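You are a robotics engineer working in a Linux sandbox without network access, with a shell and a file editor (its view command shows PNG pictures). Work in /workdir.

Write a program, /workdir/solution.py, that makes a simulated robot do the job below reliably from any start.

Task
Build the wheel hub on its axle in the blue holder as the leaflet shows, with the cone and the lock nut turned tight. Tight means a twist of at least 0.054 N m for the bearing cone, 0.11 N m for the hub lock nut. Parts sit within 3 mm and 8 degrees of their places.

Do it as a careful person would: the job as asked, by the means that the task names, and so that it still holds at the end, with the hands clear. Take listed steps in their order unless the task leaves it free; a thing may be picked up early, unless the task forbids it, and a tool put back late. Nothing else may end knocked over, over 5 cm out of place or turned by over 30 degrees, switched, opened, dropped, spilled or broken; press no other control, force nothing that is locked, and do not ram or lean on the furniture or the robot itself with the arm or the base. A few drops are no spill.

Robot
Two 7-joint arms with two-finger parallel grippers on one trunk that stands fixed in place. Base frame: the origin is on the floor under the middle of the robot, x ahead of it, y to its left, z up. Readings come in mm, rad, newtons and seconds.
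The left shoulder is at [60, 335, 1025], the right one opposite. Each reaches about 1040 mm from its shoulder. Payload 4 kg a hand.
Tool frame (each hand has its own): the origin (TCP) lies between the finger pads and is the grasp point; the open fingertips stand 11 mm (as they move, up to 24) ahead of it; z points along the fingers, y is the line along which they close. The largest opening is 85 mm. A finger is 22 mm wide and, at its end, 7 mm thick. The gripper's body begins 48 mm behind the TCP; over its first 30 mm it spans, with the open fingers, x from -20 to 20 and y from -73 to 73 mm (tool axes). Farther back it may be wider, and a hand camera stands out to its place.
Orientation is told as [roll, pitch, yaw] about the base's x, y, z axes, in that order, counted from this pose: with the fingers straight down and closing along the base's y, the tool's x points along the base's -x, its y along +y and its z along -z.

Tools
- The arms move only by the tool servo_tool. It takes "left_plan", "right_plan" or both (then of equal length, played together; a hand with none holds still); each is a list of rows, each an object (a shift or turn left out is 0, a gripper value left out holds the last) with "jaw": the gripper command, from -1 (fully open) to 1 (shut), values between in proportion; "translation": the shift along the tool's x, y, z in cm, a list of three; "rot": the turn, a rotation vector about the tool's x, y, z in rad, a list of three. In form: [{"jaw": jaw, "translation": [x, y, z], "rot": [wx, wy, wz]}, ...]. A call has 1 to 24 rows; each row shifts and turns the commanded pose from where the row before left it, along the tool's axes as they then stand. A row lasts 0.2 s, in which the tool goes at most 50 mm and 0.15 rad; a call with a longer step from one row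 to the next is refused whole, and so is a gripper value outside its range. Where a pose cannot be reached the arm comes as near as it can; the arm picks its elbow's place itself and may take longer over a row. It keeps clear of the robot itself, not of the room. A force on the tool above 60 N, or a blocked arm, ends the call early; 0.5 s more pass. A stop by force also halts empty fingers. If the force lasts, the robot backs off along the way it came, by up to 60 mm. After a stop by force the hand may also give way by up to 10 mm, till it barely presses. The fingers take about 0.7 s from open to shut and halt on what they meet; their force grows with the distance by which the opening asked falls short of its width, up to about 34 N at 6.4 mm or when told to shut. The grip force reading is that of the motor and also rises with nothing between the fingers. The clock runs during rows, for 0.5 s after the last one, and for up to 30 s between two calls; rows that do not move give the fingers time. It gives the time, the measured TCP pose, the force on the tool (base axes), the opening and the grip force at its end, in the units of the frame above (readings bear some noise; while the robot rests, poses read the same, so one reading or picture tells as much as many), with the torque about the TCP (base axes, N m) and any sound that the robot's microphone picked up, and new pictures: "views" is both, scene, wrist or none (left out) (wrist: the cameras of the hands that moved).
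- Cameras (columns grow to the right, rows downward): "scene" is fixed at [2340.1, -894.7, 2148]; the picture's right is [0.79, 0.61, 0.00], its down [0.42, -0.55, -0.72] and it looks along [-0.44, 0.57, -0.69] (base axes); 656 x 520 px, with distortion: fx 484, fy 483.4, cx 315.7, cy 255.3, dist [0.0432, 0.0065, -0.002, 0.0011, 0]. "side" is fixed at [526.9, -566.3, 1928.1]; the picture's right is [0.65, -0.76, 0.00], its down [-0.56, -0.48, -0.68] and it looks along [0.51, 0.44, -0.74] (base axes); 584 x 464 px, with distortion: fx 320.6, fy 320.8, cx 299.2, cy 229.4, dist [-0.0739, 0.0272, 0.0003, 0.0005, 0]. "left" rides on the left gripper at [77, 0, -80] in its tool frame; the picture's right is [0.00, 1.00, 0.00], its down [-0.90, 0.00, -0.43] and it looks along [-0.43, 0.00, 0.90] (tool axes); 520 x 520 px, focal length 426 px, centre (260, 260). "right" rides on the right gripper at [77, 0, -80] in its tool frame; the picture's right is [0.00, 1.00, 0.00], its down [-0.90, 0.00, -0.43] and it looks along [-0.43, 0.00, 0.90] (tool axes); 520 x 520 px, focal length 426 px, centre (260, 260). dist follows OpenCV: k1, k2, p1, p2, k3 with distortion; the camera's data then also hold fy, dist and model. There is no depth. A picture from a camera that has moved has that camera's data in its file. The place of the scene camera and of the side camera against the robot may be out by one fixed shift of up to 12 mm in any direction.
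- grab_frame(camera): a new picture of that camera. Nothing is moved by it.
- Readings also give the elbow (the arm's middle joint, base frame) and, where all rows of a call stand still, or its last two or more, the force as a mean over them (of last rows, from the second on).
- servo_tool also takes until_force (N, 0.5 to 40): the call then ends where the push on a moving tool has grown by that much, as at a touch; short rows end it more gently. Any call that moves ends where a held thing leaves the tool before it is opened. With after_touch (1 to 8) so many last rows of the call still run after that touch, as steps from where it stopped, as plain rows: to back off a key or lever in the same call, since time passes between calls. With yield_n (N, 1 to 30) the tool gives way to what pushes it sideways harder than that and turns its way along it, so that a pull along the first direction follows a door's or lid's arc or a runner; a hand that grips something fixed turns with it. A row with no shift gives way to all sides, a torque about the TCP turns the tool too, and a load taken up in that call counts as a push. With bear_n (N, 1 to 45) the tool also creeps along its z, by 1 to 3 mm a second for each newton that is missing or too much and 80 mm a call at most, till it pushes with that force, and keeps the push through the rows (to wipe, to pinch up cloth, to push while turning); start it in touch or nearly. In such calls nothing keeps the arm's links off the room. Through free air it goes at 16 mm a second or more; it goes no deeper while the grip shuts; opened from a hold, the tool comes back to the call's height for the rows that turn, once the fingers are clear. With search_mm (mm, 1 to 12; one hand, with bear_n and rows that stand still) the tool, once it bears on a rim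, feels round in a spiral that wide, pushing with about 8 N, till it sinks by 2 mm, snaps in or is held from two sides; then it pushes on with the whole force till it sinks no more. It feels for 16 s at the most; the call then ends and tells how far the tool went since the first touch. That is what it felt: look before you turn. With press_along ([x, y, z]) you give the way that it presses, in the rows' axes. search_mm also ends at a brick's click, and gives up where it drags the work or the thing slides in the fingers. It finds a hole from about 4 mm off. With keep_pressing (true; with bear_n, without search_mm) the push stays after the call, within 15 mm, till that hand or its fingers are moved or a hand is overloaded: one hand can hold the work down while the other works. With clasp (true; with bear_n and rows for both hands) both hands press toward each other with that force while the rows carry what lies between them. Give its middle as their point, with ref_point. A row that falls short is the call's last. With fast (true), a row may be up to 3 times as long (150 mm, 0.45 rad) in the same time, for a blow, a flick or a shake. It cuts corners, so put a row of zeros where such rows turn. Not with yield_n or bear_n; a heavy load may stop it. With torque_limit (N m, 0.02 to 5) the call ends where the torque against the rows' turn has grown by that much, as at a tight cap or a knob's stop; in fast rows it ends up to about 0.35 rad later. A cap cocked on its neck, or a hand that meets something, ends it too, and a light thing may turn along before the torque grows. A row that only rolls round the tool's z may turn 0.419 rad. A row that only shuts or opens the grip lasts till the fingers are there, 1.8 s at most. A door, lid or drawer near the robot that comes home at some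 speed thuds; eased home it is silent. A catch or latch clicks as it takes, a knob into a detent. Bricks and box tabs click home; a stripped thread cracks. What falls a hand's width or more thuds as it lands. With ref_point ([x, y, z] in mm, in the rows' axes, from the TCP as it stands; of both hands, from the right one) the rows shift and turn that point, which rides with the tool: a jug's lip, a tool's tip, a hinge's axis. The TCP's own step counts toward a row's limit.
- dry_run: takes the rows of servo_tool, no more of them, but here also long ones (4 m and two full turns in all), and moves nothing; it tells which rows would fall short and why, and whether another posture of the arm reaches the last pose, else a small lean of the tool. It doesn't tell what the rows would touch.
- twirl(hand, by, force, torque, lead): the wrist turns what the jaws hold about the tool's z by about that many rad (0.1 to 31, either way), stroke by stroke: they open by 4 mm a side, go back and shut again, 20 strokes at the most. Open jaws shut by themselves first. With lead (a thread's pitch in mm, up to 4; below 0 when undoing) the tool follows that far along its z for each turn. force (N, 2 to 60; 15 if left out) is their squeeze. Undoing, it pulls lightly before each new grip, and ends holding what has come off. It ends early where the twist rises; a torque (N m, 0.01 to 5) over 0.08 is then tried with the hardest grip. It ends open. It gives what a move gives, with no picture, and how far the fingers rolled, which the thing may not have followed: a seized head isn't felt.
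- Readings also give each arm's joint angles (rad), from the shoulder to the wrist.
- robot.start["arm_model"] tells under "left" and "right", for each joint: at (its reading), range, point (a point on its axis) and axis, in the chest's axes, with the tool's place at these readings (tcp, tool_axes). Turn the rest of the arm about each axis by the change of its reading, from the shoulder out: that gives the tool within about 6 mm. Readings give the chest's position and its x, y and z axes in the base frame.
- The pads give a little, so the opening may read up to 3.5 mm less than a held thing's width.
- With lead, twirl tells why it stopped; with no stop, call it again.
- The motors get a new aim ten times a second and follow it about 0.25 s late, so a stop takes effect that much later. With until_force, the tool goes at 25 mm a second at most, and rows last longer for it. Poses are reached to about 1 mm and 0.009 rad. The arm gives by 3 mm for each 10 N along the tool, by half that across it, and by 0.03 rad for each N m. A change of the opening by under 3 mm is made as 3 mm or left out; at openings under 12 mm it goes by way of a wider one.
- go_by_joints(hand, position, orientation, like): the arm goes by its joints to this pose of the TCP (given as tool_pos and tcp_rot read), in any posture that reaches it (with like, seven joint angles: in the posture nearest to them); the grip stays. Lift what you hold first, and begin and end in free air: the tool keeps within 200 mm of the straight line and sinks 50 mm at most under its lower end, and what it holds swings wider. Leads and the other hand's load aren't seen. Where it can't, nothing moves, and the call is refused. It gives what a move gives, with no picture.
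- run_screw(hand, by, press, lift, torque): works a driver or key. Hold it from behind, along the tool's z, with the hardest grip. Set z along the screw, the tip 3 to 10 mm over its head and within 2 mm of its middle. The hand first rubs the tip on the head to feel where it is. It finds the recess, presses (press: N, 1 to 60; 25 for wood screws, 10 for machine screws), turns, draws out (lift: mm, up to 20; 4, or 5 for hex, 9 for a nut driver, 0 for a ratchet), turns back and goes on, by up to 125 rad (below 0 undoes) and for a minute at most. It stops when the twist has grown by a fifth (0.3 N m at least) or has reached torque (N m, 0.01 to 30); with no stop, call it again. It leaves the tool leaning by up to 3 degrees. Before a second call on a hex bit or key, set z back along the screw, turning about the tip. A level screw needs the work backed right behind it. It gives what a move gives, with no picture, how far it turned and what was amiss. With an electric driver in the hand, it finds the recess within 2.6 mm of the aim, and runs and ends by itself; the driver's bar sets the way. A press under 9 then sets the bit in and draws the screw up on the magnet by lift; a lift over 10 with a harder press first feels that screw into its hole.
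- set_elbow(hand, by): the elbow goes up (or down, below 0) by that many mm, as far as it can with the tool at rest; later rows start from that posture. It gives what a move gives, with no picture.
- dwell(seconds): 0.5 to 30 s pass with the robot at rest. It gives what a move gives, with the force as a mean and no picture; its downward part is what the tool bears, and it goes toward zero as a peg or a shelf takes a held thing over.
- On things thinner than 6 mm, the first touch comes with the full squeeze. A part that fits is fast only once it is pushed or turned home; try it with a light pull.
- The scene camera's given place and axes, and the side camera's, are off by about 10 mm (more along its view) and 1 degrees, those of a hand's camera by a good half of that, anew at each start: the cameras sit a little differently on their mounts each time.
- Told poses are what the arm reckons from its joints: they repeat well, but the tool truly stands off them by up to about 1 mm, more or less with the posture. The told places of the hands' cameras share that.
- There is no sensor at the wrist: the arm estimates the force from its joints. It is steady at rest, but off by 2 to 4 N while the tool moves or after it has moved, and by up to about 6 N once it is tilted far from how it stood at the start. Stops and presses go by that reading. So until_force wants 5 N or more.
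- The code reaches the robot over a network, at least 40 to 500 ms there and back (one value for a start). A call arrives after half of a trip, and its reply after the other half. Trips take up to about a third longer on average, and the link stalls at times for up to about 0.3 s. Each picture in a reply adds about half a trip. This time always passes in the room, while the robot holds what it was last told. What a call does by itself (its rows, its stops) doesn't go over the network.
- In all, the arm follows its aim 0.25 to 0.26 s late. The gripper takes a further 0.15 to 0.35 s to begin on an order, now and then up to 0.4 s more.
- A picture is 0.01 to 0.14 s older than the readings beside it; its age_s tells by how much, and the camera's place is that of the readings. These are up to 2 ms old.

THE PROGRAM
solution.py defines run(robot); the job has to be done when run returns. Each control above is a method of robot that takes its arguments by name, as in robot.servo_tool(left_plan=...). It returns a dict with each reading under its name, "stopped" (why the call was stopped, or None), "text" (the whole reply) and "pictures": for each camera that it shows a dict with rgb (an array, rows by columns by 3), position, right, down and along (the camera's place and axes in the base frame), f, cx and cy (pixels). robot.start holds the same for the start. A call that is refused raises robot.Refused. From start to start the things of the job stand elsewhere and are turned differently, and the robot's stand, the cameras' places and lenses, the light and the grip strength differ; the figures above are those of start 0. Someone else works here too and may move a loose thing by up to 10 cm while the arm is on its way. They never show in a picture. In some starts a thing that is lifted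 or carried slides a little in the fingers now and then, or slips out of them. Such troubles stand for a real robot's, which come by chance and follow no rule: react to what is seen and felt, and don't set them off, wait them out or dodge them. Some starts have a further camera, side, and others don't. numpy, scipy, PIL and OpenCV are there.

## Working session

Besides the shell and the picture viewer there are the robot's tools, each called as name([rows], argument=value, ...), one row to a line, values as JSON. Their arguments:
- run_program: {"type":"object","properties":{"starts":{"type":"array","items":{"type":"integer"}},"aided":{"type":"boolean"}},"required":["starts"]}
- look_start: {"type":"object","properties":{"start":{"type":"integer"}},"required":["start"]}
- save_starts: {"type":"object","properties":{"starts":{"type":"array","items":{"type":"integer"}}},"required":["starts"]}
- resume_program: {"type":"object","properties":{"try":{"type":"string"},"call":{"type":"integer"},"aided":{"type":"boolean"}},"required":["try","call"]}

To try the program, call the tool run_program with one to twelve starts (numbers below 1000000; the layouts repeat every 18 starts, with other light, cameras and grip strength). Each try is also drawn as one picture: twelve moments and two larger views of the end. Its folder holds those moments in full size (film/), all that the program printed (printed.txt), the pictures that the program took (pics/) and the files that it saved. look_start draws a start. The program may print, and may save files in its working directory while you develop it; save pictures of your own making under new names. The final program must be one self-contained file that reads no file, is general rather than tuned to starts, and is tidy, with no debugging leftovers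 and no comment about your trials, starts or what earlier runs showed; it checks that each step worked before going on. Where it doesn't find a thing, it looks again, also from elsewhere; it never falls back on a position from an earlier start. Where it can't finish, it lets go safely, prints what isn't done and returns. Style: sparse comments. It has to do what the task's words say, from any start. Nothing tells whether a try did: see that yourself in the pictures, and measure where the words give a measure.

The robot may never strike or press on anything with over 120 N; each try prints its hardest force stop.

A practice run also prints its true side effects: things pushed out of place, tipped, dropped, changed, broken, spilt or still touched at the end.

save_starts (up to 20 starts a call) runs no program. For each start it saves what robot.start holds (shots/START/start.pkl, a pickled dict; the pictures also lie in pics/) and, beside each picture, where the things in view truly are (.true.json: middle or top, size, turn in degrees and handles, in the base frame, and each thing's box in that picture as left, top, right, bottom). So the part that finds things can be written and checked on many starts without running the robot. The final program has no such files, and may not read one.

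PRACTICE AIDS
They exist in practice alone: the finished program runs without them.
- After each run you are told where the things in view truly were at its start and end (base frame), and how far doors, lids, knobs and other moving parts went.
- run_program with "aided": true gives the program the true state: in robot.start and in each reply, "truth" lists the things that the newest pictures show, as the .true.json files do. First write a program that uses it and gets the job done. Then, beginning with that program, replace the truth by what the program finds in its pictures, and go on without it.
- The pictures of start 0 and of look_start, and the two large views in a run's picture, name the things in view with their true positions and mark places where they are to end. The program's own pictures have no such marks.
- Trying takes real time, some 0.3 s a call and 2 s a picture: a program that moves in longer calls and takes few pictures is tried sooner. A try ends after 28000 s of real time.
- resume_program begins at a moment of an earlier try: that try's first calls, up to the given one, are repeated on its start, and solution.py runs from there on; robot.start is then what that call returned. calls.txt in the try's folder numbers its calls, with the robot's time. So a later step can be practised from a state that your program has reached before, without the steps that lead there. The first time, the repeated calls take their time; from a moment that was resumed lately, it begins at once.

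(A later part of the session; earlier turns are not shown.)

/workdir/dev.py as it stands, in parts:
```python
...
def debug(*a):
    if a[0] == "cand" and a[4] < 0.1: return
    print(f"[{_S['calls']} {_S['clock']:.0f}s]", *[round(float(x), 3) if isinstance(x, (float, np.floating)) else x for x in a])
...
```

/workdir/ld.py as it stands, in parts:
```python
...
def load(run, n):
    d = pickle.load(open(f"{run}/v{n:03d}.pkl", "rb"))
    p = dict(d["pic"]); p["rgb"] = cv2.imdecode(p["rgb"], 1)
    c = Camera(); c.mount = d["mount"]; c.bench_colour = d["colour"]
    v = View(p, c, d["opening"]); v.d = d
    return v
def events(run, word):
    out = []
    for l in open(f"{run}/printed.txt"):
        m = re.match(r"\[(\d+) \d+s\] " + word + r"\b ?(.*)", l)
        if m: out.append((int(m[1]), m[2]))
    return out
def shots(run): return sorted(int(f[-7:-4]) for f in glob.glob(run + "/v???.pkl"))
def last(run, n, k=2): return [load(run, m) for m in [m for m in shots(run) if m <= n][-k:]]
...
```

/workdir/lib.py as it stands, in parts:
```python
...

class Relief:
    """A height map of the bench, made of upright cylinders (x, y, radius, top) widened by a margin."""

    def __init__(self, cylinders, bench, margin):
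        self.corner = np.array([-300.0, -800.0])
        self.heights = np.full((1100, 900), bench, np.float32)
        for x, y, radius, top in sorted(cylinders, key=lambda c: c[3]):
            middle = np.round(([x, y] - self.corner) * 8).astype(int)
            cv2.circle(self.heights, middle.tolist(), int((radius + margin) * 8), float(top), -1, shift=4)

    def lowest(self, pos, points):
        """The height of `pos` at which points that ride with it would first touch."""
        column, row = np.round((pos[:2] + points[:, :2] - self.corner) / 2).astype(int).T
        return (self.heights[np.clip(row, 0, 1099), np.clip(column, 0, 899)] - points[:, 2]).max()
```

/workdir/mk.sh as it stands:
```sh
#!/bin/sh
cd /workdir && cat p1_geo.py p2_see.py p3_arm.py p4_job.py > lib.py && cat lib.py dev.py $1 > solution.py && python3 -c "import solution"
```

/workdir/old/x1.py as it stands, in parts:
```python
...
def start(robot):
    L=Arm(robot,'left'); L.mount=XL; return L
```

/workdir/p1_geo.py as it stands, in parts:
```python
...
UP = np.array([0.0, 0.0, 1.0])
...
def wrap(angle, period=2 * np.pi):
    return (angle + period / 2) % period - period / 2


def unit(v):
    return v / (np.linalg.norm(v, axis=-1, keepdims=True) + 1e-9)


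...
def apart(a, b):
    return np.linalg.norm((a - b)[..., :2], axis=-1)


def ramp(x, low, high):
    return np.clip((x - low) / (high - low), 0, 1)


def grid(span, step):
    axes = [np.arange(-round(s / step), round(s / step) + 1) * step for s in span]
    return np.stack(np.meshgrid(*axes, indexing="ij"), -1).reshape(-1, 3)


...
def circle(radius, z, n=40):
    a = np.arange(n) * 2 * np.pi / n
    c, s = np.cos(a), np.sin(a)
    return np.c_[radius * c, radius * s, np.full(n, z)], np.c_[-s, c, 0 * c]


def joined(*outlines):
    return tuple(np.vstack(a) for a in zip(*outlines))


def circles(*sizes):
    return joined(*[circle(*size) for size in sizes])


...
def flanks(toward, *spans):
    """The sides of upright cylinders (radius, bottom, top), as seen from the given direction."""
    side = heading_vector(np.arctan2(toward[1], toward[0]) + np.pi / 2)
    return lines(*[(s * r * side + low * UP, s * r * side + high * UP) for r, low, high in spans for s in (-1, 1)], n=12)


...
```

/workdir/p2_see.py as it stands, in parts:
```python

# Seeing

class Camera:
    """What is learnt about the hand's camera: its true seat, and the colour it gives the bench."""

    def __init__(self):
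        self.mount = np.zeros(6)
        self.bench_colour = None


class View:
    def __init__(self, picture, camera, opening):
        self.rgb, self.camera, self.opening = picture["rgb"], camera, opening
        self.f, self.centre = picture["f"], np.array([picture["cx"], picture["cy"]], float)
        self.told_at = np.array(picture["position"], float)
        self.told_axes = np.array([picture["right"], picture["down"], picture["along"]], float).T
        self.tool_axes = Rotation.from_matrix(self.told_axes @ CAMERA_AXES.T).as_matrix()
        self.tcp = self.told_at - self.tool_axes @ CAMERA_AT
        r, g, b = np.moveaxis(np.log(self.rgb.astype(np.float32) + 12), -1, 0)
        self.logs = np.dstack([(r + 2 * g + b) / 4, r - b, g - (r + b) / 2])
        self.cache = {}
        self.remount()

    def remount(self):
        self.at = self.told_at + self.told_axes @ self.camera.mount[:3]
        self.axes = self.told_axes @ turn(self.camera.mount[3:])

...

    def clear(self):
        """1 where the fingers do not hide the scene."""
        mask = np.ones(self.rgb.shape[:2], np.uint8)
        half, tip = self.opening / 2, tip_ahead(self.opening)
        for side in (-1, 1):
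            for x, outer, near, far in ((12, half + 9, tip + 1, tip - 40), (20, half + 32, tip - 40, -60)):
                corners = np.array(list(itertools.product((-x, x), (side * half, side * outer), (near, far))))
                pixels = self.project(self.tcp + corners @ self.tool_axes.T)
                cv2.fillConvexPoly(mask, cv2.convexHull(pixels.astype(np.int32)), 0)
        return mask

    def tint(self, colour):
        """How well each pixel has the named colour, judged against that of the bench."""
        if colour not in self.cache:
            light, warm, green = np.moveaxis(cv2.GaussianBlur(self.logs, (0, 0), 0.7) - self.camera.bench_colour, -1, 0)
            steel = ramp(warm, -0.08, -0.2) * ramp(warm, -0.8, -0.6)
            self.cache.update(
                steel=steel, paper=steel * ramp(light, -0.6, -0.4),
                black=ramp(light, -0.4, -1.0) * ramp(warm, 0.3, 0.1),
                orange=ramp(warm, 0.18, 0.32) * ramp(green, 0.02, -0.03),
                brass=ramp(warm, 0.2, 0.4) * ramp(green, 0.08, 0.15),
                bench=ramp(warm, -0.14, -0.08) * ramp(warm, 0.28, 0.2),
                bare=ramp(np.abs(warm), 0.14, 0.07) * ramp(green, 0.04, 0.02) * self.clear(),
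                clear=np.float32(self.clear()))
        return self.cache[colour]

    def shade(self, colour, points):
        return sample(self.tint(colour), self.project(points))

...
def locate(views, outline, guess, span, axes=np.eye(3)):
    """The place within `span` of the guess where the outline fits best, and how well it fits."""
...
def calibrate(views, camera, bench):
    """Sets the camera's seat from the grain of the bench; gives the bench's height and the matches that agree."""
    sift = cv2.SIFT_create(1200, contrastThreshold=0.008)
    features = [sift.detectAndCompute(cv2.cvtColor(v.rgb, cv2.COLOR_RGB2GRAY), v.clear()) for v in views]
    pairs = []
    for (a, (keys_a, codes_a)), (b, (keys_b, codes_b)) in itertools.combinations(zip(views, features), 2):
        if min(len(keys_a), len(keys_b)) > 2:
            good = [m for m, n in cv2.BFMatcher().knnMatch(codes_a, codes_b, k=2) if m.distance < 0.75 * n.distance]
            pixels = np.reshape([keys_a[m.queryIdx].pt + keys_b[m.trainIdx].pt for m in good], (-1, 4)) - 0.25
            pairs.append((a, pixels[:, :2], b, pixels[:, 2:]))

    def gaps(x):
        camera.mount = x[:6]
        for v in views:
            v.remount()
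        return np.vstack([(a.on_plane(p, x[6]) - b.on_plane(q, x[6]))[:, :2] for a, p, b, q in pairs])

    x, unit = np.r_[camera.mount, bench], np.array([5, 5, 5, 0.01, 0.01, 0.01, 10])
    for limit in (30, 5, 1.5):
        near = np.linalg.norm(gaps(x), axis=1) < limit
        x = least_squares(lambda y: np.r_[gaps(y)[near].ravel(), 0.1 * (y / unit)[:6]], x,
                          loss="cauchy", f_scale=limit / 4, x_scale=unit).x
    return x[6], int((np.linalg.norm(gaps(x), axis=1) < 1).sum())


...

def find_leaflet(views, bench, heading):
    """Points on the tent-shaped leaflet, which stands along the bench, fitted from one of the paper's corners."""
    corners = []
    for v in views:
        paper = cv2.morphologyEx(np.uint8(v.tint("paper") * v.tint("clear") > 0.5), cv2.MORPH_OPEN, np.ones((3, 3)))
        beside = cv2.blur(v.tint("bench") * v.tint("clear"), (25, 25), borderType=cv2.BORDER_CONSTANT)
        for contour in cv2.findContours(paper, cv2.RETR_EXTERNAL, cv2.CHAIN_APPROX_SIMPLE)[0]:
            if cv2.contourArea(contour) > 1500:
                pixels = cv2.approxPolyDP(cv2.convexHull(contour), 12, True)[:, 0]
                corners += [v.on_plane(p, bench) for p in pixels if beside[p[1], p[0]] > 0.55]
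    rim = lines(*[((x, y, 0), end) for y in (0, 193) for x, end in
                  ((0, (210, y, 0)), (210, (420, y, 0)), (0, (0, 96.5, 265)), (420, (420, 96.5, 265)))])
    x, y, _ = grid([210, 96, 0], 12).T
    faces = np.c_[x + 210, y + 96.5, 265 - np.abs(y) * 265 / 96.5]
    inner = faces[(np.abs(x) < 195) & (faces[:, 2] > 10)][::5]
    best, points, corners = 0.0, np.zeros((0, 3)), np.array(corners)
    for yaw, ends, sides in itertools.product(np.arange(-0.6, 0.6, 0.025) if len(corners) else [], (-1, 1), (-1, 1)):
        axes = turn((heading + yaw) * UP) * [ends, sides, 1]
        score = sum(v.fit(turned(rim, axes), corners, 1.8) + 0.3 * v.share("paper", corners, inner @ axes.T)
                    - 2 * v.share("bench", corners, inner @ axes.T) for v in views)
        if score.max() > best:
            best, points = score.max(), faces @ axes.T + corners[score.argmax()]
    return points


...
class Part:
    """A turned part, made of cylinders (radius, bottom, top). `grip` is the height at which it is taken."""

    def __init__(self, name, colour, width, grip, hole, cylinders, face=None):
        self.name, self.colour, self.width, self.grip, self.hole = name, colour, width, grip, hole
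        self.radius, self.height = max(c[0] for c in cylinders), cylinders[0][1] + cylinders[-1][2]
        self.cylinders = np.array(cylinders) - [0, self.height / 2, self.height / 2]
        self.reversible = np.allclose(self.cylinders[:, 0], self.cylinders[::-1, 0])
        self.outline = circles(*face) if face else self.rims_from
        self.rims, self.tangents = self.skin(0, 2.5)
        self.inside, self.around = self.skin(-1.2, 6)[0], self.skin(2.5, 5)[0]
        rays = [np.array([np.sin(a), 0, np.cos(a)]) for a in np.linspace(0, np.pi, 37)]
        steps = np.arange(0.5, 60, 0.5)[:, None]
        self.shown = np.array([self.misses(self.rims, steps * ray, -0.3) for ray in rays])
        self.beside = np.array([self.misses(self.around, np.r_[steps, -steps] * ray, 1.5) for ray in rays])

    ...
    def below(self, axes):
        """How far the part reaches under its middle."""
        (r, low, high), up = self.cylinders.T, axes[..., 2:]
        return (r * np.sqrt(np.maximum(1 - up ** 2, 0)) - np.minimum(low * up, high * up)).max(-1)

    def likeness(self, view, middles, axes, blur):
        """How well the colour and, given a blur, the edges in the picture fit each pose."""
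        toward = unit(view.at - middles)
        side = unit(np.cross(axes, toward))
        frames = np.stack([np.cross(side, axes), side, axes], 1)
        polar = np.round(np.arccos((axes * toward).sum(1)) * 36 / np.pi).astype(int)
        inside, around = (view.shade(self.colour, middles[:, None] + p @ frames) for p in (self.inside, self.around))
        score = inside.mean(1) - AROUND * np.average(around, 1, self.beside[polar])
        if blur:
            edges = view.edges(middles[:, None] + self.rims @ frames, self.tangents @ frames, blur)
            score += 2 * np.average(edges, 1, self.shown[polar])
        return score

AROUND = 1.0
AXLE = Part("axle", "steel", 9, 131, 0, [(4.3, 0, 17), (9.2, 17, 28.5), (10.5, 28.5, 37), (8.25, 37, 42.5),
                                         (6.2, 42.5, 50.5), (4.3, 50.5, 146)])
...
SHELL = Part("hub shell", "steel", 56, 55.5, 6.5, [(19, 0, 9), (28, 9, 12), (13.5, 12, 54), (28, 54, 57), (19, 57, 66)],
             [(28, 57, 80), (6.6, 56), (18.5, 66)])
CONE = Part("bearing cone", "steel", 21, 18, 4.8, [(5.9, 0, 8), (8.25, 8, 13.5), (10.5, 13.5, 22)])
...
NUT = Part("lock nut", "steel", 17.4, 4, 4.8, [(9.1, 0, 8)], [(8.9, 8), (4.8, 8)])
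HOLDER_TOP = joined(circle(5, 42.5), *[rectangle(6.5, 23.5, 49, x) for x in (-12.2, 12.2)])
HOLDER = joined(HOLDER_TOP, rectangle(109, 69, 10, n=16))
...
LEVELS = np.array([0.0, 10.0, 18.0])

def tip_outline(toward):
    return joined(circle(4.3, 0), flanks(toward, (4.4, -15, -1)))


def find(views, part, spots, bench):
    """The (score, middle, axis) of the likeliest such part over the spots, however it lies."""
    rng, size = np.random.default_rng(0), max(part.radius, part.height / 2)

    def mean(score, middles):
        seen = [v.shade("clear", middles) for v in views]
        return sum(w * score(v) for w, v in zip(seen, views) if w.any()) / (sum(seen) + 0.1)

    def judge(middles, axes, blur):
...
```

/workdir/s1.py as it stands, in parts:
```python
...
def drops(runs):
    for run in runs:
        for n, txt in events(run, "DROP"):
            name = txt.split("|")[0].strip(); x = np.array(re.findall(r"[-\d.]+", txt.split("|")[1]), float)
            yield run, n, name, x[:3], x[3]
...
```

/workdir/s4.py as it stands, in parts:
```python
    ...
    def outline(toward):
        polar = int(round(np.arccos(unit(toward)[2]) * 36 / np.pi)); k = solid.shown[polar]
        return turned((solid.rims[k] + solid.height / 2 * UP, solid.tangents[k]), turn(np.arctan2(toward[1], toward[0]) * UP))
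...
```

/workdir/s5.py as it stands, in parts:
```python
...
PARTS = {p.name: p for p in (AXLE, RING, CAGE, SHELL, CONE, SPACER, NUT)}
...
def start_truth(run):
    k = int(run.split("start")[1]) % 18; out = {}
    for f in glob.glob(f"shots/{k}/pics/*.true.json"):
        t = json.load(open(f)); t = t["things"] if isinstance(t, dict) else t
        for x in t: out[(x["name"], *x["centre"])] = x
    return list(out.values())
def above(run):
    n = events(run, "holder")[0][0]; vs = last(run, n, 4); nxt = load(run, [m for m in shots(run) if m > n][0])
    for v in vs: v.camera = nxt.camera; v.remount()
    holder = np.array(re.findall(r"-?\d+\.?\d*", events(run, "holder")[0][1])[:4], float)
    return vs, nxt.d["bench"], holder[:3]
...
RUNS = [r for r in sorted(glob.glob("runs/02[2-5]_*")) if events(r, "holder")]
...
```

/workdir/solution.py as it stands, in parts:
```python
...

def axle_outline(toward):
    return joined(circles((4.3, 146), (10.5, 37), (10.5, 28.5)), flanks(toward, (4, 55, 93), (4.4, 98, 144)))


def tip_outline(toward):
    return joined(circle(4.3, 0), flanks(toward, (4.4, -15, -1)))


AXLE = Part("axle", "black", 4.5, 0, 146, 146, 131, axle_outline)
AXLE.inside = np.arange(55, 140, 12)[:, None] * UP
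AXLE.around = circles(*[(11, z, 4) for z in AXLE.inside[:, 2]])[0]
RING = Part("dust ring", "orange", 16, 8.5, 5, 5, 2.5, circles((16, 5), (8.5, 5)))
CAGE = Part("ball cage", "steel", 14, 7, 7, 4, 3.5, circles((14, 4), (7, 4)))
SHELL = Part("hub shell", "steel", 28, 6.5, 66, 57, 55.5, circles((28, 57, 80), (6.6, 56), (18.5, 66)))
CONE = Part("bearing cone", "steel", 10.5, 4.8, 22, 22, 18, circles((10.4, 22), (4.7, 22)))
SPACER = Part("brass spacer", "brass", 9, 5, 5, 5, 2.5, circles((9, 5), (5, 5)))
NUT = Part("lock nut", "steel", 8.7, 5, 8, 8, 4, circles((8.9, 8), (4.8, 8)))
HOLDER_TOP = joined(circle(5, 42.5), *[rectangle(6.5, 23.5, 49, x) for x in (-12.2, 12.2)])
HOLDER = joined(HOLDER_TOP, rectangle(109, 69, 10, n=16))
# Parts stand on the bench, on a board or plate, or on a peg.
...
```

View /workdir/v/o.png

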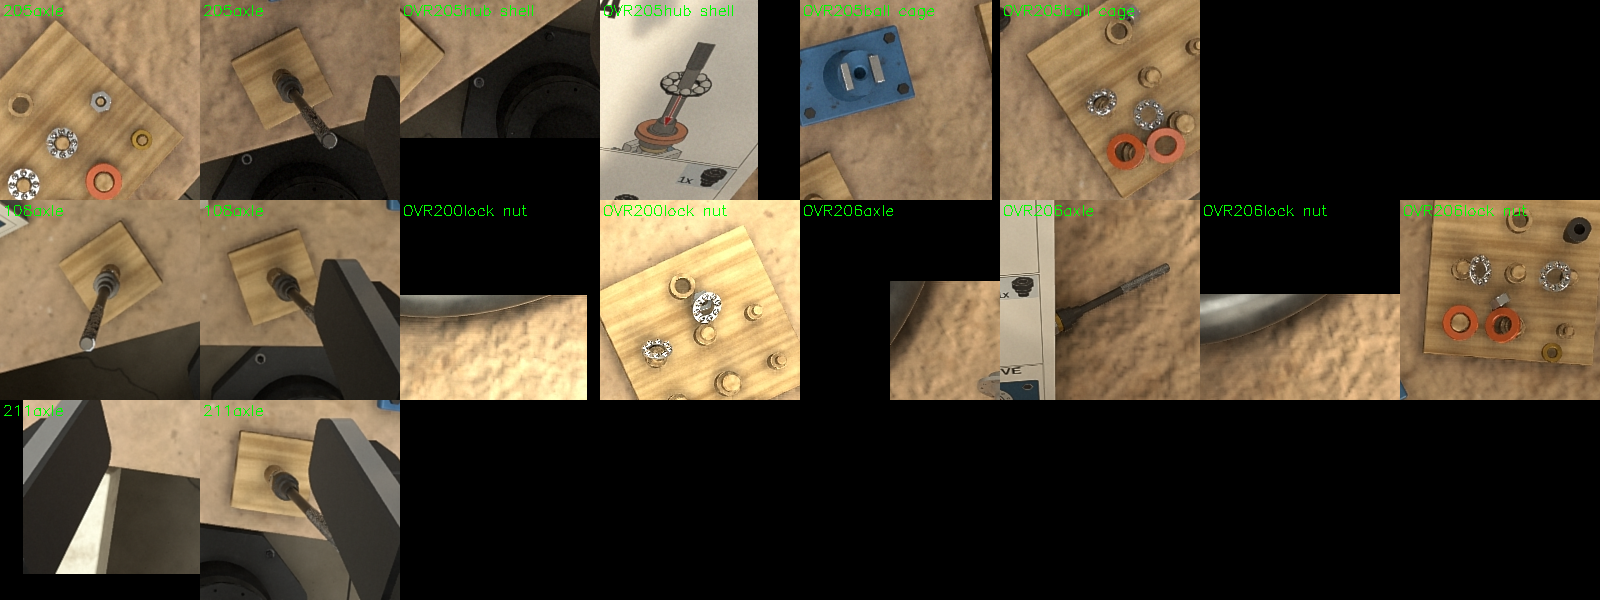

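```bash
cd /workdir && python3 - <<'E'
s=open("p2_see.py").read()
a=s.index("def find(views, part, spots, bench)")
s=s[:a]+'''def find_standing(views, part, middle, span, bench):
    """The places of such parts that stand upright within `span` of the middle, the surest first."""
    if part is AXLE:
        colour, inside = "black", np.arange(55, 140, 12)[:, None] * UP
        around = circles(*[(11, z, 4) for z in inside[:, 2]])[0]
    else:
        colour, inside, around = part.colour, part.face, circle(part.radius * 1.15 + 2.5, part.face[0, 2], 16)[0]

    def shade(view, places):
        share = view.share(colour, places, inside) - view.share(colour, places, around)
        if part in (CONE, NUT):
            deep = view.share("black", places, circles((0.5, part.height, 2), (2.5, part.height, 6))[0])
            share *= 1 - 0.6 * np.abs(deep - (part is CONE))
        return share

    step = max(2.5, part.width / 7)
    places = grid([span, span, 0], step) + [*middle[:2], bench + 9]
    seen = np.array([v.share("clear", places, inside[::3]) > 0.7 for v in views])
    rough, found = sum(shade(v, places) * s for v, s in zip(views, seen)) / (seen.sum(0) + 0.3), []
    while rough.max() > 0.2 and len(found) < 6:
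        best = rough.argmax()
        rough[apart(places, places[best]) < max(15, part.width * 0.75)] = 0
        seeing = list(itertools.compress(views, seen[:, best]))
        place, fit = locate(seeing, part.outline, places[best], [step, step, 9 * (len(seeing) > 1)])
        found.append((fit * np.mean([shade(v, place[None])[0] for v in seeing]), place))
        debug("cand", part.name, place, fit, found[-1][0], len(seeing))
    found.sort(key=lambda f: -f[0])
    return [place for score, place in found if score > (0.08 if part is AXLE else 0.22)]


def find_anyhow(views, part, middle, span, ground):
    """The score, middle and axis of the likeliest such part on the `ground` near the middle, however it lies."""
    rng, size = np.random.default_rng(0), max(part.radius, part.height / 2)

    def mean(score, middles):
        seen = [v.shade("clear", middles) for v in views]
        return sum(w * score(v) for w, v in zip(seen, views) if w.any()) / (sum(seen) + 0.1)

    def sunk(middles, axes):
        lowest = np.maximum(ground.bench + part.below(axes), ground.under(middles) + min(part.grip, part.width / 2.5))
        return lowest - 2 - middles[:, 2]

    def judge(middles, axes, blur):
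        return mean(lambda v: part.likeness(v, middles, axes, blur), middles) - 0.1 * np.maximum(sunk(middles, axes), 0)

    spots = np.vstack([grid([span, span, 0], 4) + [*middle[:2], ground.bench + z] for z in (5, 20, 35)])
    disc, halo = circles((part.width * 0.4, 0, 8), (part.width * 0.25, 0, 4))[0], circle(part.width * 0.75 + 6, 0, 12)[0]
    odds = mean(lambda v: v.share(part.colour, spots, disc) - 1.3 + 1.3 * v.share("not " + part.colour, spots, halo), spots)
    odds = np.maximum(odds * (ground.under(spots) < spots[:, 2]), 0.01) ** 3
    axes = unit(rng.normal(size=(60000, 3)))
    axes[::8] = UP
    middles = spots[rng.choice(len(spots), len(axes), p=odds / odds.sum())] + rng.uniform(-1, 1, axes.shape) * [2, 2, 6]
    middles += axes * rng.uniform(-1, 1, (len(axes), 1)) * max(0, part.height / 2 - part.radius)
    resting = np.argsort(np.abs(sunk(middles, axes) + 11) > 12, kind="stable")[:6000]
    middles, axes = middles[resting], axes[resting]
    scores = judge(middles, axes, 0)
    for step, keep in zip(np.geomspace(3, 0.2, 16), np.geomspace(80, 3, 16).astype(int)):
        best = np.argsort(-scores)[:keep]
        noise = rng.normal(size=(2, keep, 30, 3)) * step * (np.arange(30) > 0)[:, None]
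        middles, axes = middles[best, None] + noise[0], unit(axes[best, None] + noise[1] / size)
        scores = judge(middles.reshape(-1, 3), axes.reshape(-1, 3), 1.8 if step > 0.6 else 1.0).reshape(keep, 30)
        best = np.arange(keep), scores.argmax(1)
        scores, middles, axes = scores[best], middles[best], axes[best]
    return max(zip(scores, middles, axes), key=lambda found: found[0])
'''
s=s.replace('''        inside, around = (view.shade(self.colour, middles[:, None] + p @ frames) for p in (self.inside, self.around))
        score = inside.mean(1) - AROUND * np.average(around, 1, self.beside[polar])
''','''        inside = view.shade(self.colour, middles[:, None] + self.inside @ frames)
        around = 1 - view.shade("not " + self.colour, middles[:, None] + self.around @ frames)
        score = inside.mean(1) - 1.3 * np.average(around, 1, self.beside[polar])
''').replace("AROUND = 1.0\n","\n")
a=s.index("    def tint(self"); b=s.index("    def shade(self")
s=s[:a]+'''    def tint(self, colour):
        """How well each pixel has the named colour, judged against that of the bench; 0 on the fingers."""
        if colour.startswith("not "):
            return self.clear - self.tint(colour[4:])
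        if colour not in self.cache:
            channels = np.moveaxis(cv2.GaussianBlur(self.logs, (0, 0), 0.7) - self.camera.bench_colour, -1, 0)
            self.cache[colour] = np.float32(COLOURS[colour](*channels) * self.clear)
        return self.cache[colour]

'''+s[b:]
s=s.replace('''    def clear(self):
''','''    def unhidden(self):
''').replace('''        self.cache = {}
        self.remount()
''','''        self.cache = {}
        self.remount()
        self.clear = self.unhidden()
''').replace("v.clear()","v.clear").replace(' * v.tint("clear")','')
s=s.replace('''# Seeing

''','''# Seeing

COLOURS = {
    "any": lambda light, warm, green: 1,
    "steel": lambda light, warm, green: ramp(warm, -0.08, -0.2) * ramp(warm, -0.8, -0.6),
    "paper": lambda light, warm, green: COLOURS["steel"](light, warm, green) * ramp(light, -0.6, -0.4),
    "black": lambda light, warm, green: ramp(light, -0.4, -1.0) * ramp(warm, 0.3, 0.1),
    "orange": lambda light, warm, green: ramp(warm, 0.18, 0.32) * ramp(green, 0.02, -0.03),
    "brass": lambda light, warm, green: ramp(warm, 0.2, 0.4) * ramp(green, 0.08, 0.15),
    "wood": lambda light, warm, green: ramp(warm, -0.14, -0.08) * ramp(green, 0.02, 0.04),
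    "bench": lambda light, warm, green: ramp(warm, -0.14, -0.08) * ramp(warm, 0.28, 0.2),
    "bare": lambda light, warm, green: ramp(np.abs(warm), 0.14, 0.07) * ramp(green, 0.04, 0.02)}


''')
s=s.replace('"clear", ','"any", ')
s=s.replace('''    def __init__(self, name, colour, width, grip, hole, cylinders, face=None):''','''    def __init__(self, name, colour, width, grip, hole, cylinders, outline=None):''')
s=s.replace('''        self.outline = circles(*face) if face else self.rims_from
''','''        self.outline = circles(*outline) if outline else self.rims_from
        top = outline[0][1] if outline else self.height
        self.face = circles(*[(hole + (width / 2 - hole) * t, top, 12) for t in (0.35, 0.7)])[0]
''')
open("p2_see.py","w").write(s)
s=open("p3_arm.py").read()
a=s.index("class Relief")
s=s[:a]+'''class Relief:
    """A height map of the bench, made of upright cylinders (x, y, radius, top) widened by a margin."""

    def __init__(self, cylinders, bench, margin):
        self.bench, self.corner = bench, np.array([-300.0, -800.0])
        self.heights = np.full((2200, 1800), bench, np.float32)
        for x, y, radius, top in sorted(cylinders, key=lambda c: c[3]):
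            middle = np.round(([x, y] - self.corner) * 16).astype(int)
            cv2.circle(self.heights, middle.tolist(), int((radius + margin) * 16), float(top), -1, shift=4)

    def under(self, points):
        column, row = np.round(points[:, :2] - self.corner).astype(int).T
        return self.heights[np.clip(row, 0, 2199), np.clip(column, 0, 1799)]

    def depth(self, points):
        """How deep the points reach into what stands there; below 0 if they are clear of it."""
        return (self.under(points) - points[:, 2]).max()

'''
open("p3_arm.py","w").write(s)
E
cat p1_geo.py p2_see.py p3_arm.py > lib.py
cat > s7.py <<'E'
from s5 import *
from s1 import drops
mode = sys.argv[1]
def lean(part, a): return np.degrees(np.arccos(abs(a[2]) if part.reversible else a[2]))
if mode == "close":
    res = {}
    for run in RUNS:
        if "025" in run: continue
        for n, txt in events(run, "close"):
            name = txt.split("[")[0].strip(); x = np.array(re.findall(r"-?\d+\.?\d*", txt), float); part = PARTS[name]
            vs = last(run, n, 2); bench = vs[0].d["bench"]
            s, m, a = find_anyhow(vs, part, x[:3], 20, Relief([], bench, 0))
            if len(x) < 6: print("none", run, n, name, s); continue
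            e = m - part.height / 2 * UP - x[3:6]
            r = np.r_[s, e, lean(part, a)]; res.setdefault(name, []).append(r)
            if np.abs(e).max() > 2.5 or r[4] > 11: print(run, n, name, r)
    for k, r in res.items(): print(k, len(r), np.min(r, 0), np.median(r, 0), np.max(r, 0))
else:
    for run, n, name, c, tilt in drops([f"runs/025_start{s}" for s in (200, 201, 203, 205, 206)]):
        vs = last(run, n, 3); part = PARTS[name]; g = Relief([], vs[0].d["bench"], 0)
        s, m, a = find_anyhow(vs, part, c + [3, -2, 0], 20, g)
        others = [f"{p.name.split()[-1]} {find_anyhow(vs, p, c, 12, g)[0]:.2f}" for p in PARTS.values() if p is not part and part.colour == "steel" == p.colour and p not in (SHELL,)]
        print(run[-3:], f"{name:13s} {s:.2f}", m - c, tilt, round(lean(part, a)), others, flush=True)
E
export OMP_NUM_THREADS=1 OPENBLAS_NUM_THREADS=1; (timeout 560 python3 s7.py close > v/a.txt 2>&1 &  timeout 560 python3 s7.py drop > v/b.txt 2>&1; wait); cat v/a.txt v/b.txt
```

```text
runs/022_start3 54 dust ring [ 2.38 -0.11 -0.47 -1.25 13.83]
runs/022_start3 179 dust ring [ 2.33 -0.04 -0.15 -0.4  13.02]
runs/022_start3 301 lock nut [ 1.96  0.79 -0.31 -0.13 12.29]
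runs/023_start1 56 dust ring [ 2.25  0.12  0.07 -0.02 16.86]
runs/023_start1 276 brass spacer [ 2.17  0.85  0.69 -1.11 20.91]
runs/023_start12 53 dust ring [ 2.34 -0.53 -0.78 -1.68 17.31]
runs/023_start12 171 dust ring [ 2.32  0.35 -0.38  0.   15.4 ]
runs/023_start16 54 dust ring [ 2.27  0.09  0.05 -0.03 12.11]
runs/023_start16 178 dust ring [ 2.27  0.07 -0.25 -0.71 14.87]
runs/023_start16 263 brass spacer [ 2.22  0.36 -0.09  0.19 16.77]
runs/023_start5 52 dust ring [ 2.28 -0.09 -0.    0.26 15.2 ]
runs/023_start5 120 hub shell [ 1.52 -0.32 -0.08  2.7   0.24]
runs/024_start100 56 dust ring [ 2.27  0.13 -0.31 -0.62 16.6 ]
runs/024_start100 304 brass spacer [ 2.17  0.5  -0.49 -0.75 13.49]
runs/024_start101 62 dust ring [ 2.33 -0.09 -0.24  0.04 14.22]
none runs/024_start101 133 hub shell 0.31218791007995605
runs/024_start101 207 dust ring [ 2.33  0.19  0.08 -0.74 15.8 ]
runs/024_start102 59 dust ring [ 2.31  0.18 -0.77 -1.13 14.86]
runs/024_start102 175 dust ring [ 2.28  0.65 -0.12 -0.84 13.45]
runs/024_start102 182 dust ring [ 2.31  0.26 -0.88 -1.48 13.31]
runs/024_start105 58 dust ring [ 2.28  0.08 -0.91 -1.41 17.62]
runs/024_start105 179 dust ring [ 2.29  0.67  0.7  -1.08 14.5 ]
runs/024_start105 293 brass spacer [ 2.24  0.55  0.26 -0.81 13.46]
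runs/024_start107 58 dust ring [ 2.31  0.56  0.27 -0.47 14.58]
runs/024_start107 181 dust ring [ 2.28  0.72  0.11 -0.73 13.98]
runs/024_start107 209 bearing cone [ 1.86  2.83 -1.27  0.44 18.37]
runs/024_start107 265 brass spacer [ 2.24  0.02 -0.33  0.38 11.15]
runs/024_start108 261 brass spacer [ 2.2   0.47 -0.13 -0.68 11.73]
runs/024_start110 213 bearing cone [ 1.92  1.26  1.48  0.99 11.69]
runs/024_start112 178 dust ring [ 2.25  0.29  0.12 -0.02 12.77]
runs/024_start112 265 brass spacer [ 2.19  0.08 -0.51 -0.13 11.11]
runs/024_start114 57 dust ring [ 2.26  0.02 -0.16 -0.96 15.28]
runs/024_start114 177 dust ring [ 2.28  0.15 -0.11 -0.44 14.96]
runs/024_start114 203 dust ring [ 2.27 -0.61  0.26  5.42 22.  ]
runs/024_start114 216 dust ring [ 2.25  1.43  0.13  5.06 22.2 ]
runs/024_start114 230 dust ring [ 2.27  0.14 -1.19  5.1  21.66]
runs/024_start114 244 dust ring [ 2.24 -0.13 -2.91 -4.99 21.78]
runs/024_start114 256 dust ring [ 2.24 -0.88 -1.58  6.11 22.18]
runs/024_start114 271 dust ring [ 2.2  -0.38  1.01  5.43 21.62]
runs/024_start114 283 dust ring [ 2.25  2.55 -0.16 -3.67 18.79]
runs/024_start14 33 bearing cone [ 1.91  0.41 -2.03  1.06 12.73]
none runs/024_start14 47 bearing cone 2.1304891109466553
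runs/024_start14 111 dust ring [ 2.11  0.15 -0.39  1.18 13.43]
runs/024_start14 174 hub shell [ 1.52 -0.11 -0.28  2.52  0.28]
runs/024_start14 233 dust ring [ 2.25  0.11  0.1   0.09 12.86]
axle 15 [ 1.16 -0.94 -0.28 -1.88  0.02] [1.26 0.02 0.02 0.   0.33] [1.35 0.41 0.39 1.12 0.84]
dust ring 39 [ 2.11 -0.88 -2.91 -4.99  1.37] [ 2.28  0.11 -0.16 -0.39 14.5 ] [ 2.38  2.55  1.01  6.11 22.2 ]
ball cage 29 [ 1.75 -0.28 -0.33 -2.4   0.5 ] [ 1.85  0.03 -0.03 -1.16  4.3 ] [ 2.07  0.61  0.28  0.46 10.19]
hub shell 16 [ 1.48 -0.32 -0.28 -0.9   0.06] [ 1.53 -0.08  0.02  1.29  0.4 ] [1.78 0.39 0.41 2.7  0.89]
bearing cone 15 [ 1.75 -0.39 -2.03 -1.35  0.39] [ 1.88  0.37 -0.02  0.32  2.45] [ 2.22  2.83  1.48  1.56 18.37]
brass spacer 13 [ 2.17 -0.36 -0.51 -1.11  7.25] [ 2.24  0.36 -0.01  0.12 11.11] [ 2.28  0.85  0.69  1.54 20.91]
lock nut 13 [ 1.91 -0.16 -0.51 -0.37  2.53] [ 1.96  0.33 -0.2   0.21  8.03] [ 2.11  0.79  0.35  1.85 12.29]
200 bearing cone  1.55 [-0.98 -0.44 -0.77] 73.0 74 ['axle 0.51', 'cage 1.03', 'nut 1.36']
200 hub shell     1.13 [-0.86 -0.79 -0.99] 90.0 89 ['axle 0.62', 'cage 0.85', 'cone 0.67', 'nut 0.73']
200 lock nut      2.04 [-0.56  0.03  0.17] 180.0 1 ['axle 0.82', 'cage 0.87', 'cone 1.29']
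200 ball cage     1.76 [-0.16 -0.87 -1.24] 151.0 30 ['axle 0.55', 'cone 1.29', 'nut 1.47']
200 dust ring     2.29 [-0.31 -0.46 -0.42] 24.0 24 []
200 ball cage     1.58 [-1.21 -0.13 -0.67] 44.0 46 ['axle 0.61', 'cone 1.06', 'nut 1.06']
200 dust ring     2.31 [-0.73 -0.3   0.52] 0.0 4 []
201 bearing cone  1.46 [ 0.7  -1.25  1.29] 180.0 177 ['axle 0.65', 'cage 0.96', 'nut 1.37']
201 lock nut      2.01 [ 1.41 -0.55  0.68] 180.0 2 ['axle 0.85', 'cage 0.82', 'cone 1.25']
201 brass spacer  2.30 [ 0.99 -0.75  0.21] 0.0 2 []
201 ball cage     1.99 [ 0.79 -0.75 -0.05] 0.0 5 ['axle 0.48', 'cone 0.87', 'nut 0.94']
201 dust ring     2.26 [ 0.38 -0.68 -0.16] 10.0 9 []
201 ball cage     1.78 [ 0.48 -1.35 -0.46] 44.0 45 ['axle 0.47', 'cone 1.14', 'nut 1.10']
201 dust ring     2.25 [ 0.72 -1.47 -0.19] 34.0 33 []
203 bearing cone  1.47 [-0.89 -0.41  0.67] 73.0 70 ['axle 0.51', 'cage 0.98', 'nut 1.25']
203 hub shell     1.32 [-1.19  0.12  1.03] 90.0 89 ['axle 0.59', 'cage 0.81', 'cone 0.72', 'nut 0.79']
203 lock nut      1.76 [-1.92  0.53 -0.82] 30.0 32 ['axle 0.47', 'cage 0.83', 'cone 1.16']
203 brass spacer  2.25 [-1.07  0.28  1.41] 180.0 2 []
203 ball cage     1.81 [-1.7   0.44 -0.05] 137.0 43 ['axle 0.54', 'cone 1.24', 'nut 1.13']
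203 dust ring     2.32 [-1.28 -0.22 -0.45] 24.0 23 []
203 ball cage     2.02 [-0.91  0.15 -0.22] 180.0 6 ['axle 0.52', 'cone 0.86', 'nut 0.90']
203 dust ring     2.26 [-1.41  0.12 -0.16] 18.0 16 []
203 axle          1.36 [-1.16  0.1  -1.31] 94.0 94 ['cage 1.78', 'cone 0.63', 'nut 1.10']
205 bearing cone  1.52 [-1.87 -0.83 -0.37] 180.0 179 ['axle 0.93', 'cage 0.93', 'nut 1.40']
205 hub shell     1.13 [-0.92 -0.15  0.4 ] 90.0 89 ['axle 0.73', 'cage 0.82', 'cone 0.98', 'nut 1.02']
205 lock nut      1.40 [-0.9  -0.49 -0.36] 90.0 87 ['axle 0.58', 'cage 0.70', 'cone 0.79']
205 brass spacer  2.31 [-1.54 -0.71 -0.17] 180.0 1 []
205 ball cage     1.67 [-1.31 -1.03 -0.06] 44.0 46 ['axle 0.99', 'cone 1.14', 'nut 1.08']
205 dust ring     2.24 [-1.1  -0.3  -0.74] 37.0 36 []
205 ball cage     1.81 [-1.87 -0.21  0.14] 180.0 6 ['axle 0.88', 'cone 0.87', 'nut 0.90']
205 dust ring     2.23 [-1.4   0.24 -0.38] 16.0 15 []
206 bearing cone  1.94 [-0.73  0.47  0.43] 0.0 2 ['axle 0.73', 'cage 1.06', 'nut 1.66']
206 hub shell     1.13 [-0.47  0.67 -0.9 ] 90.0 89 ['axle 0.59', 'cage 0.94', 'cone 0.68', 'nut 0.66']
206 lock nut      1.27 [-0.32  1.49  0.56] 90.0 90 ['axle 0.46', 'cage 1.44', 'cone 0.81']
206 brass spacer  2.29 [0.1  1.3  0.35] 0.0 5 []
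206 ball cage     1.81 [0.22 0.87 0.41] 35.0 33 ['axle 0.50', 'cone 1.17', 'nut 1.06']
206 dust ring     2.29 [0.35 0.27 1.35] 0.0 1 []
206 ball cage     1.89 [-0.12  0.7   0.28] 148.0 33 ['axle 0.55', 'cone 1.20', 'nut 0.95']
206 dust ring     2.30 [-0.42  1.11  0.16] 37.0 36 []
206 axle          0.67 [ 13.92 -27.44   4.32] 93.0 84 ['cage 1.45', 'cone 0.58', 'nut 1.07']
```

```bash
cd /workdir && grep -v "cand\|   T " runs/025_start205/printed.txt | cut -c1-220 | sed -n 1,50p; echo; grep -v "cand\|   T " runs/025_start211/printed.txt | cut -c1-200 | sed -n 1,28p; python3 - <<'E'
import pickle
d=pickle.load(open("shots/0/start.pkl","rb"))
m=d["arm_model"]["left"]
print(m if not isinstance(m,dict) else {k:v for k,v in m.items()})
E
```

```text
[17 31s] holder [483.22 455.65 750.12] 0.663 134.769 [ 1.88 -3.12  8.76  0.01 -0.01 -0.  ] 1492
[17 31s] leaflet [297.29 759.67   9.   887.55]
[17 31s] stock {'axle': [[277.0, 667.0, 759.0]], 'dust ring': [[566.0, 237.0, 766.0], [531.0, 273.0, 764.0]], 'ball cage': [[567.0, 309.0, 767.0], [602.0, 273.0, 767.0]], 'hub shell': [[520.0, 578.0, 750.0]], 'bearing co
[23 46s] close bearing cone [638.07 489.55 749.82] [637.92 489.7  750.12]
[23 46s] grip 1.074 -0.52 0.47
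[26 54s] down [ 0.06  0.15 -0.61] None
[40 76s] DROP bearing cone | [630. 417. 761.] 180 [750.0, 772.0] 74.319
[45 85s] close hub shell [520.37 577.5  749.57] [520.87 577.5  750.12]
[45 85s] grip 2.343 1.17 0.47
[52 98s] down [-0.25  0.49 -0.21] None
[67 123s] DROP hub shell | [524. 661. 778.] 90 [740.0, 816.0] 68.878
[73 135s] close lock nut [636.87 237.15 766.77] [636.87 237.15 768.12]
[73 135s] grip 1.879 0.931 0.47
[78 145s] down [-0.02  0.23 -0.47] None
[92 168s] DROP lock nut | [654. 302. 768.] 90 [756.0, 781.0] 60.069
[97 176s] close brass spacer [601.01 199.23 752.22] [601.23 202.5  768.12]
[97 176s] grip 1.313 -0.65 0.47
[104 190s] down [-0.41  0.73  1.34] None
[118 213s] DROP brass spacer | [638. 219. 762.] 180 [760.0, 765.0] 33.696
[123 221s] close ball cage [566.87 308.7  766.67] [566.02 309.2  768.12]
[123 221s] grip 2.621 -1.3 0.47
[130 234s] down [0.17 0.44 0.25] None
[144 258s] DROP ball cage | [570. 314. 772.] 44 [757.0, 787.0] 4.214
[149 267s] close dust ring [530.69 272.59 764.02] [530.99 273.01 768.12]
[149 267s] grip 3.402 1.69 0.47
[155 278s] down [0.27 0.47 0.35] None
[159 286s] TEXT ['heard: thud']
[169 302s] DROP dust ring | [531. 284. 771.] 37 [756.0, 787.0] 2.088
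[174 311s] close ball cage [601.87 272.85 766.62] [601.52 272.5  768.12]
[174 311s] grip 2.88 -1.43 0.47
[179 324s] down [ 0.02 -0.39  0.15] None
[193 348s] DROP ball cage | [569. 267. 763.] 180 [760.0, 767.0] 29.737
[198 356s] close dust ring [566.31 236.82 765.97] [564.41 237.52 768.12]
[198 356s] grip 2.62 -1.3 0.47
[205 369s] down [-0.28  0.51  0.15] None
[219 394s] DROP dust ring | [543. 249. 767.] 16 [759.0, 774.0] 19.164
[224 406s] SHORT [0.85 0.79 3.84] 0.003 -0.001 [ 1.1   0.06  2.68  2.32  2.5  -0.65 -1.82]
[225 406s] close axle [276.87 666.7  759.12] None
[234 421s] stock {'axle': [[365.0, 425.0, 759.0]], 'dust ring': [[529.0, 285.0, 767.0], [542.0, 249.0, 761.0]], 'ball cage': [[566.0, 267.0, 759.0], [567.0, 312.0, 766.0]], 'hub shell': [], 'bearing cone': [[365.0, 424.0
[239 433s] close axle [365.22 424.75 759.12] [365.67 425.7  760.12]
[239 433s] grip 0.0 -0.0 0.0
[239 433s] block 147.374
[242 441s] down [-0.17  0.2  -0.92] None
[246 449s] TEXT ['heard: thud']
[250 455s] FLOOR axle
[259 470s] OVER
The hub is built, with the cone and the lock nut tight.
[260 472s] END 361.655

[17 29s] holder [482.49 454.67 750.36] 0.681 134.958 [ 3.64  3.46  7.04  0.   -0.01  0.01] 1381
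[17 29s] leaflet [280.65 807.28   9.   887.79]
[17 29s] stock {'axle': [[304.0, 480.0, 759.0]], 'dust ring': [[630.0, 312.0, 766.0], [585.0, 331.0, 765.0]], 'ball cage': [[650.0, 358.0, 766.0], [604.0, 377.0, 767.0]], 'hub shell': [[475.0, 563.0, 
[22 42s] close bearing cone [449.59 362.22 750.31] [450.09 362.42 750.36]
[22 42s] grip 1.581 0.78 0.47
[26 50s] down [-0.05  0.34  0.05] None
[35 68s] SHORT [13.96 22.25 52.1 ] 0.005 -0.009 [ 2.92 -0.1   2.98  2.53  0.39  0.05 -0.39]
[37 69s] SHORT [ 20.71 -73.2    6.88] 0.005 -0.007 [ 2.85 -0.1   2.93  2.53  0.35  0.05 -0.34]
[40 71s] DROP bearing cone | [451. 363. 761.] 0 [750.0, 772.0] 9.039
[45 79s] close hub shell [474.99 562.77 750.66] [476.04 562.97 750.36]
[45 79s] grip 1.302 0.65 0.47
[52 91s] down [-0.47 -0.35  0.05] None
[67 113s] DROP hub shell | [477. 564. 783.] 0 [750.0, 816.0] 5.208
[72 122s] close lock nut [695.79 338.72 766.91] [696.94 338.07 768.36]
[72 122s] grip 1.845 -0.915 0.47
[74 128s] SHORT [-13.31  -0.61   4.49] 0.246 0.001 [ 2.28 -1.52  1.45  1.6  -1.59 -1.22  3.06]
[79 135s] close lock nut [696.94 338.07 768.36] [697.14 337.92 768.36]
[79 135s] grip 2.314 1.149 0.47
[82 142s] down [-0.21  0.54 -0.41] None
[96 163s] DROP lock nut | [698. 340. 772.] 0 [768.0, 776.0] 4.522
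[101 170s] close brass spacer [677.77 291.97 762.76] None
[111 187s] stock {'axle': [[317.0, 486.0, 759.0]], 'dust ring': [[631.0, 311.0, 765.0], [585.0, 331.0, 766.0]], 'ball cage': [[651.0, 357.0, 765.0], [605.0, 377.0, 766.0]], 'hub shell': [], 'bearing c
[116 198s] close brass spacer [679.29 291.6  762.36] None
[126 215s] stock {'axle': [[450.0, 520.0, 759.0]], 'dust ring': [[631.0, 311.0, 766.0], [582.0, 330.0, 759.0]], 'ball cage': [[651.0, 358.0, 767.0], [605.0, 377.0, 767.0]], 'hub shell': [], 'bearing c
[131 225s] close brass spacer [677.02 291.15 759.36] None
[141 243s] stock {'axle': [[449.0, 348.0, 759.0]], 'dust ring': [[631.0, 311.0, 768.0], [585.0, 331.0, 767.0]], 'ball cage': [[605.0, 377.0, 766.0], [651.0, 357.0, 767.0]], 'hub shell': [], 'bearing c
[146 254s] close brass spacer [678.24 291.72 763.56] [677.39 292.37 768.36]
[146 254s] grip 1.049 0.52 0.47
{'at': [0.01763, 0.20124, -0.42586, 1.56259, 0.08343, 1.39661, 2.68955], 'range': [[-3.05433, 3.05433], [-2.19911, 2.19911], [-3.05433, 3.05433], [0.03491, 2.53073], [-3.05433, 3.05433], [-2.04204, 2.04204], [-3.05433, 3.05433]], 'point': [[60.0, 330.0, -128.4], [60.1, 335.4, 0.0], [102.2, 341.0, 206.1], [141.6, 334.5, 412.8], [323.7, 239.4, 377.1], [417.5, 193.8, 358.7], [417.3, 193.6, 191.2]], 'axis': [[0.0, 0.0, -1.0], [0.0176, 0.9998, 0.0], [0.1998, -0.0035, 0.9798], [0.4207, 0.9034, -0.0825], [0.8865, -0.4288, -0.1739], [0.4353, 0.9003, -0.0005], [-0.0008, -0.0002, -1.0]], 'slides': [False, False, False, False, False, False, False], 'tcp': [417.2, 193.6, 49.2], 'tool_axes': [[-1.0, -0.0017, 0.0008], [-0.0017, 1.0, -0.0002], [-0.0008, -0.0002, -1.0]]}
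```

```bash
cd /workdir && python3 - <<'E'
s=open("p2_see.py").read()
s=s.replace('''def find_leaflet(''','''def find_boards(views, middle):
    """The (middle, length, width, heading) of each wooden board round about the given point of their level."""
    places = grid([420, 420, 0], 2) + middle
    wood = sum(v.shade("wood", places) for v in views) / (sum(v.shade("any", places) for v in views) + 0.1)
    wood = cv2.morphologyEx(np.uint8(cv2.blur(wood.reshape(421, 421).T, (3, 3)) > 0.5), cv2.MORPH_OPEN, np.ones((5, 5)))
    boxes = [cv2.minAreaRect(c * 2) for c in cv2.findContours(wood, cv2.RETR_EXTERNAL, cv2.CHAIN_APPROX_SIMPLE)[0]
             if cv2.contourArea(c * 2) > 2000]
    return [(places[0] + [x, y, 0], a + 2, b + 2, np.radians(angle)) for (x, y), (a, b), angle in boxes]


def find_leaflet(''')
s=s.replace('''    def __init__(self, name, colour, width, grip, hole, cylinders, outline=None):
        self.name, self.colour, self.width, self.grip, self.hole = name, colour, width, grip, hole
''','''    def __init__(self, name, colour, width, grip, hole, face, outline, cylinders):
        self.name, self.colour, self.outline = name, colour, outline
        self.width, self.grip, self.hole = width, grip, hole
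''').replace('''        self.outline = circles(*outline) if outline else self.rims_from
        top = outline[0][1] if outline else self.height
        self.face = circles(*[(hole + (width / 2 - hole) * t, top, 12) for t in (0.35, 0.7)])[0]
''','''        self.face = circles(*[(hole + (width / 2 - hole) * t, face, 12) for t in (0.35, 0.7)])[0]
''').replace('''    """A turned part, made of cylinders (radius, bottom, top). `grip` is the height at which it is taken."""
''','''    """A turned part, made of cylinders (radius, bottom, top). It is `width` wide at the height `grip`, where
    the fingers take it. From above it shows its `outline`, and its colour at the height `face`."""
''')
a=s.index('AXLE = Part('); b=s.index("HOLDER_TOP")
s=s[:a]+'''def axle_outline(toward):
    return joined(circles((4.3, 146), (10.5, 37), (10.5, 28.5)), flanks(toward, (4, 55, 93), (4.4, 98, 144)))


def tip_outline(toward):
    return joined(circle(4.3, 0), flanks(toward, (4.4, -15, -1)))


AXLE = Part("axle", "steel", 9, 131, 0, 146, axle_outline,
            [(4.3, 0, 17), (9.2, 17, 28.5), (10.5, 28.5, 37), (8.25, 37, 42.5), (6.2, 42.5, 50.5), (4.3, 50.5, 146)])
RING = Part("dust ring", "orange", 32, 2.5, 8.5, 5, circles((16, 5), (8.5, 5)), [(16, 0, 5)])
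CAGE = Part("ball cage", "steel", 28, 3.5, 7, 4, circles((14, 4), (7, 4)), [(14, 2.5, 4.5)])
SHELL = Part("hub shell", "steel", 56, 55.5, 6.5, 57, circles((28, 57, 80), (6.6, 56), (18.5, 66)),
             [(19, 0, 9), (28, 9, 12), (13.5, 12, 54), (28, 54, 57), (19, 57, 66)])
CONE = Part("bearing cone", "steel", 21, 18, 4.8, 22, circles((10.4, 22), (4.7, 22)),
            [(5.9, 0, 8), (8.25, 8, 13.5), (10.5, 13.5, 22)])
SPACER = Part("brass spacer", "brass", 18, 2.5, 4.9, 5, circles((8.8, 5), (4.9, 5)), [(8.8, 0, 5)])
NUT = Part("lock nut", "steel", 17.4, 4, 4.9, 8, circles((8.9, 8), (4.8, 8)), [(9.1, 0, 8)])
'''+s[b:]
s=s.replace('''

def tip_outline(toward):
    return joined(circle(4.3, 0), flanks(toward, (4.4, -15, -1)))


def find_standing''','''

def find_standing''')
s=s.replace('''    places = grid([span, span, 0], step) + [*middle[:2], bench + 9]
''','''    heights = [9] if span > 200 else LEVELS
    places = np.vstack([grid([span, span, 0], step) + [*middle[:2], bench + z] for z in heights])
''')
open("p2_see.py","w").write(s)
E
cat p1_geo.py p2_see.py p3_arm.py > lib.py
cat > s8.py <<'E'
from s5 import *
for run in RUNS:
    if len(shots(run)) < 12: continue
    vs, bench, holder = above(run); T = [x for x in start_truth(run) if x["name"] in ("axle block", "hub parts board")]
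    line = run[-3:]
    for m, a, b, h in find_boards(vs, holder + 10 * UP):
        t = min(T, key=lambda x: apart(np.array(x["centre"]), m))
        line += f" | {t['name'][-5:]} {(m - t['centre'])[:2].round()} {a:.0f} {b:.0f} {wrap(np.degrees(h) - t['yaw'], 90):.0f}"
    print(line)
E
python3 s8.py
```

```text
rt3 | block [1. 2.] 73 71 1 | board [-0.  4.] 163 162 -0 | board [ 134. -188.] 28 104 12
rt1 | block [-210.   52.] 72 120 0 | block [3. 1.] 71 72 0 | board [0. 1.] 161 162 -0 | board [ 171. -112.] 110 35 19
t12 | block [-1. -1.] 71 70 0 | board [-1.  1.] 162 160 -1
t16 | block [1. 1.] 72 70 -2 | board [0. 2.] 162 162 -0Traceback (most recent call last):
  File "/workdir/s8.py", line 7, in <module>
    t = min(T, key=lambda x: apart(np.array(x["centre"]), m))
ValueError: min() iterable argument is empty
```

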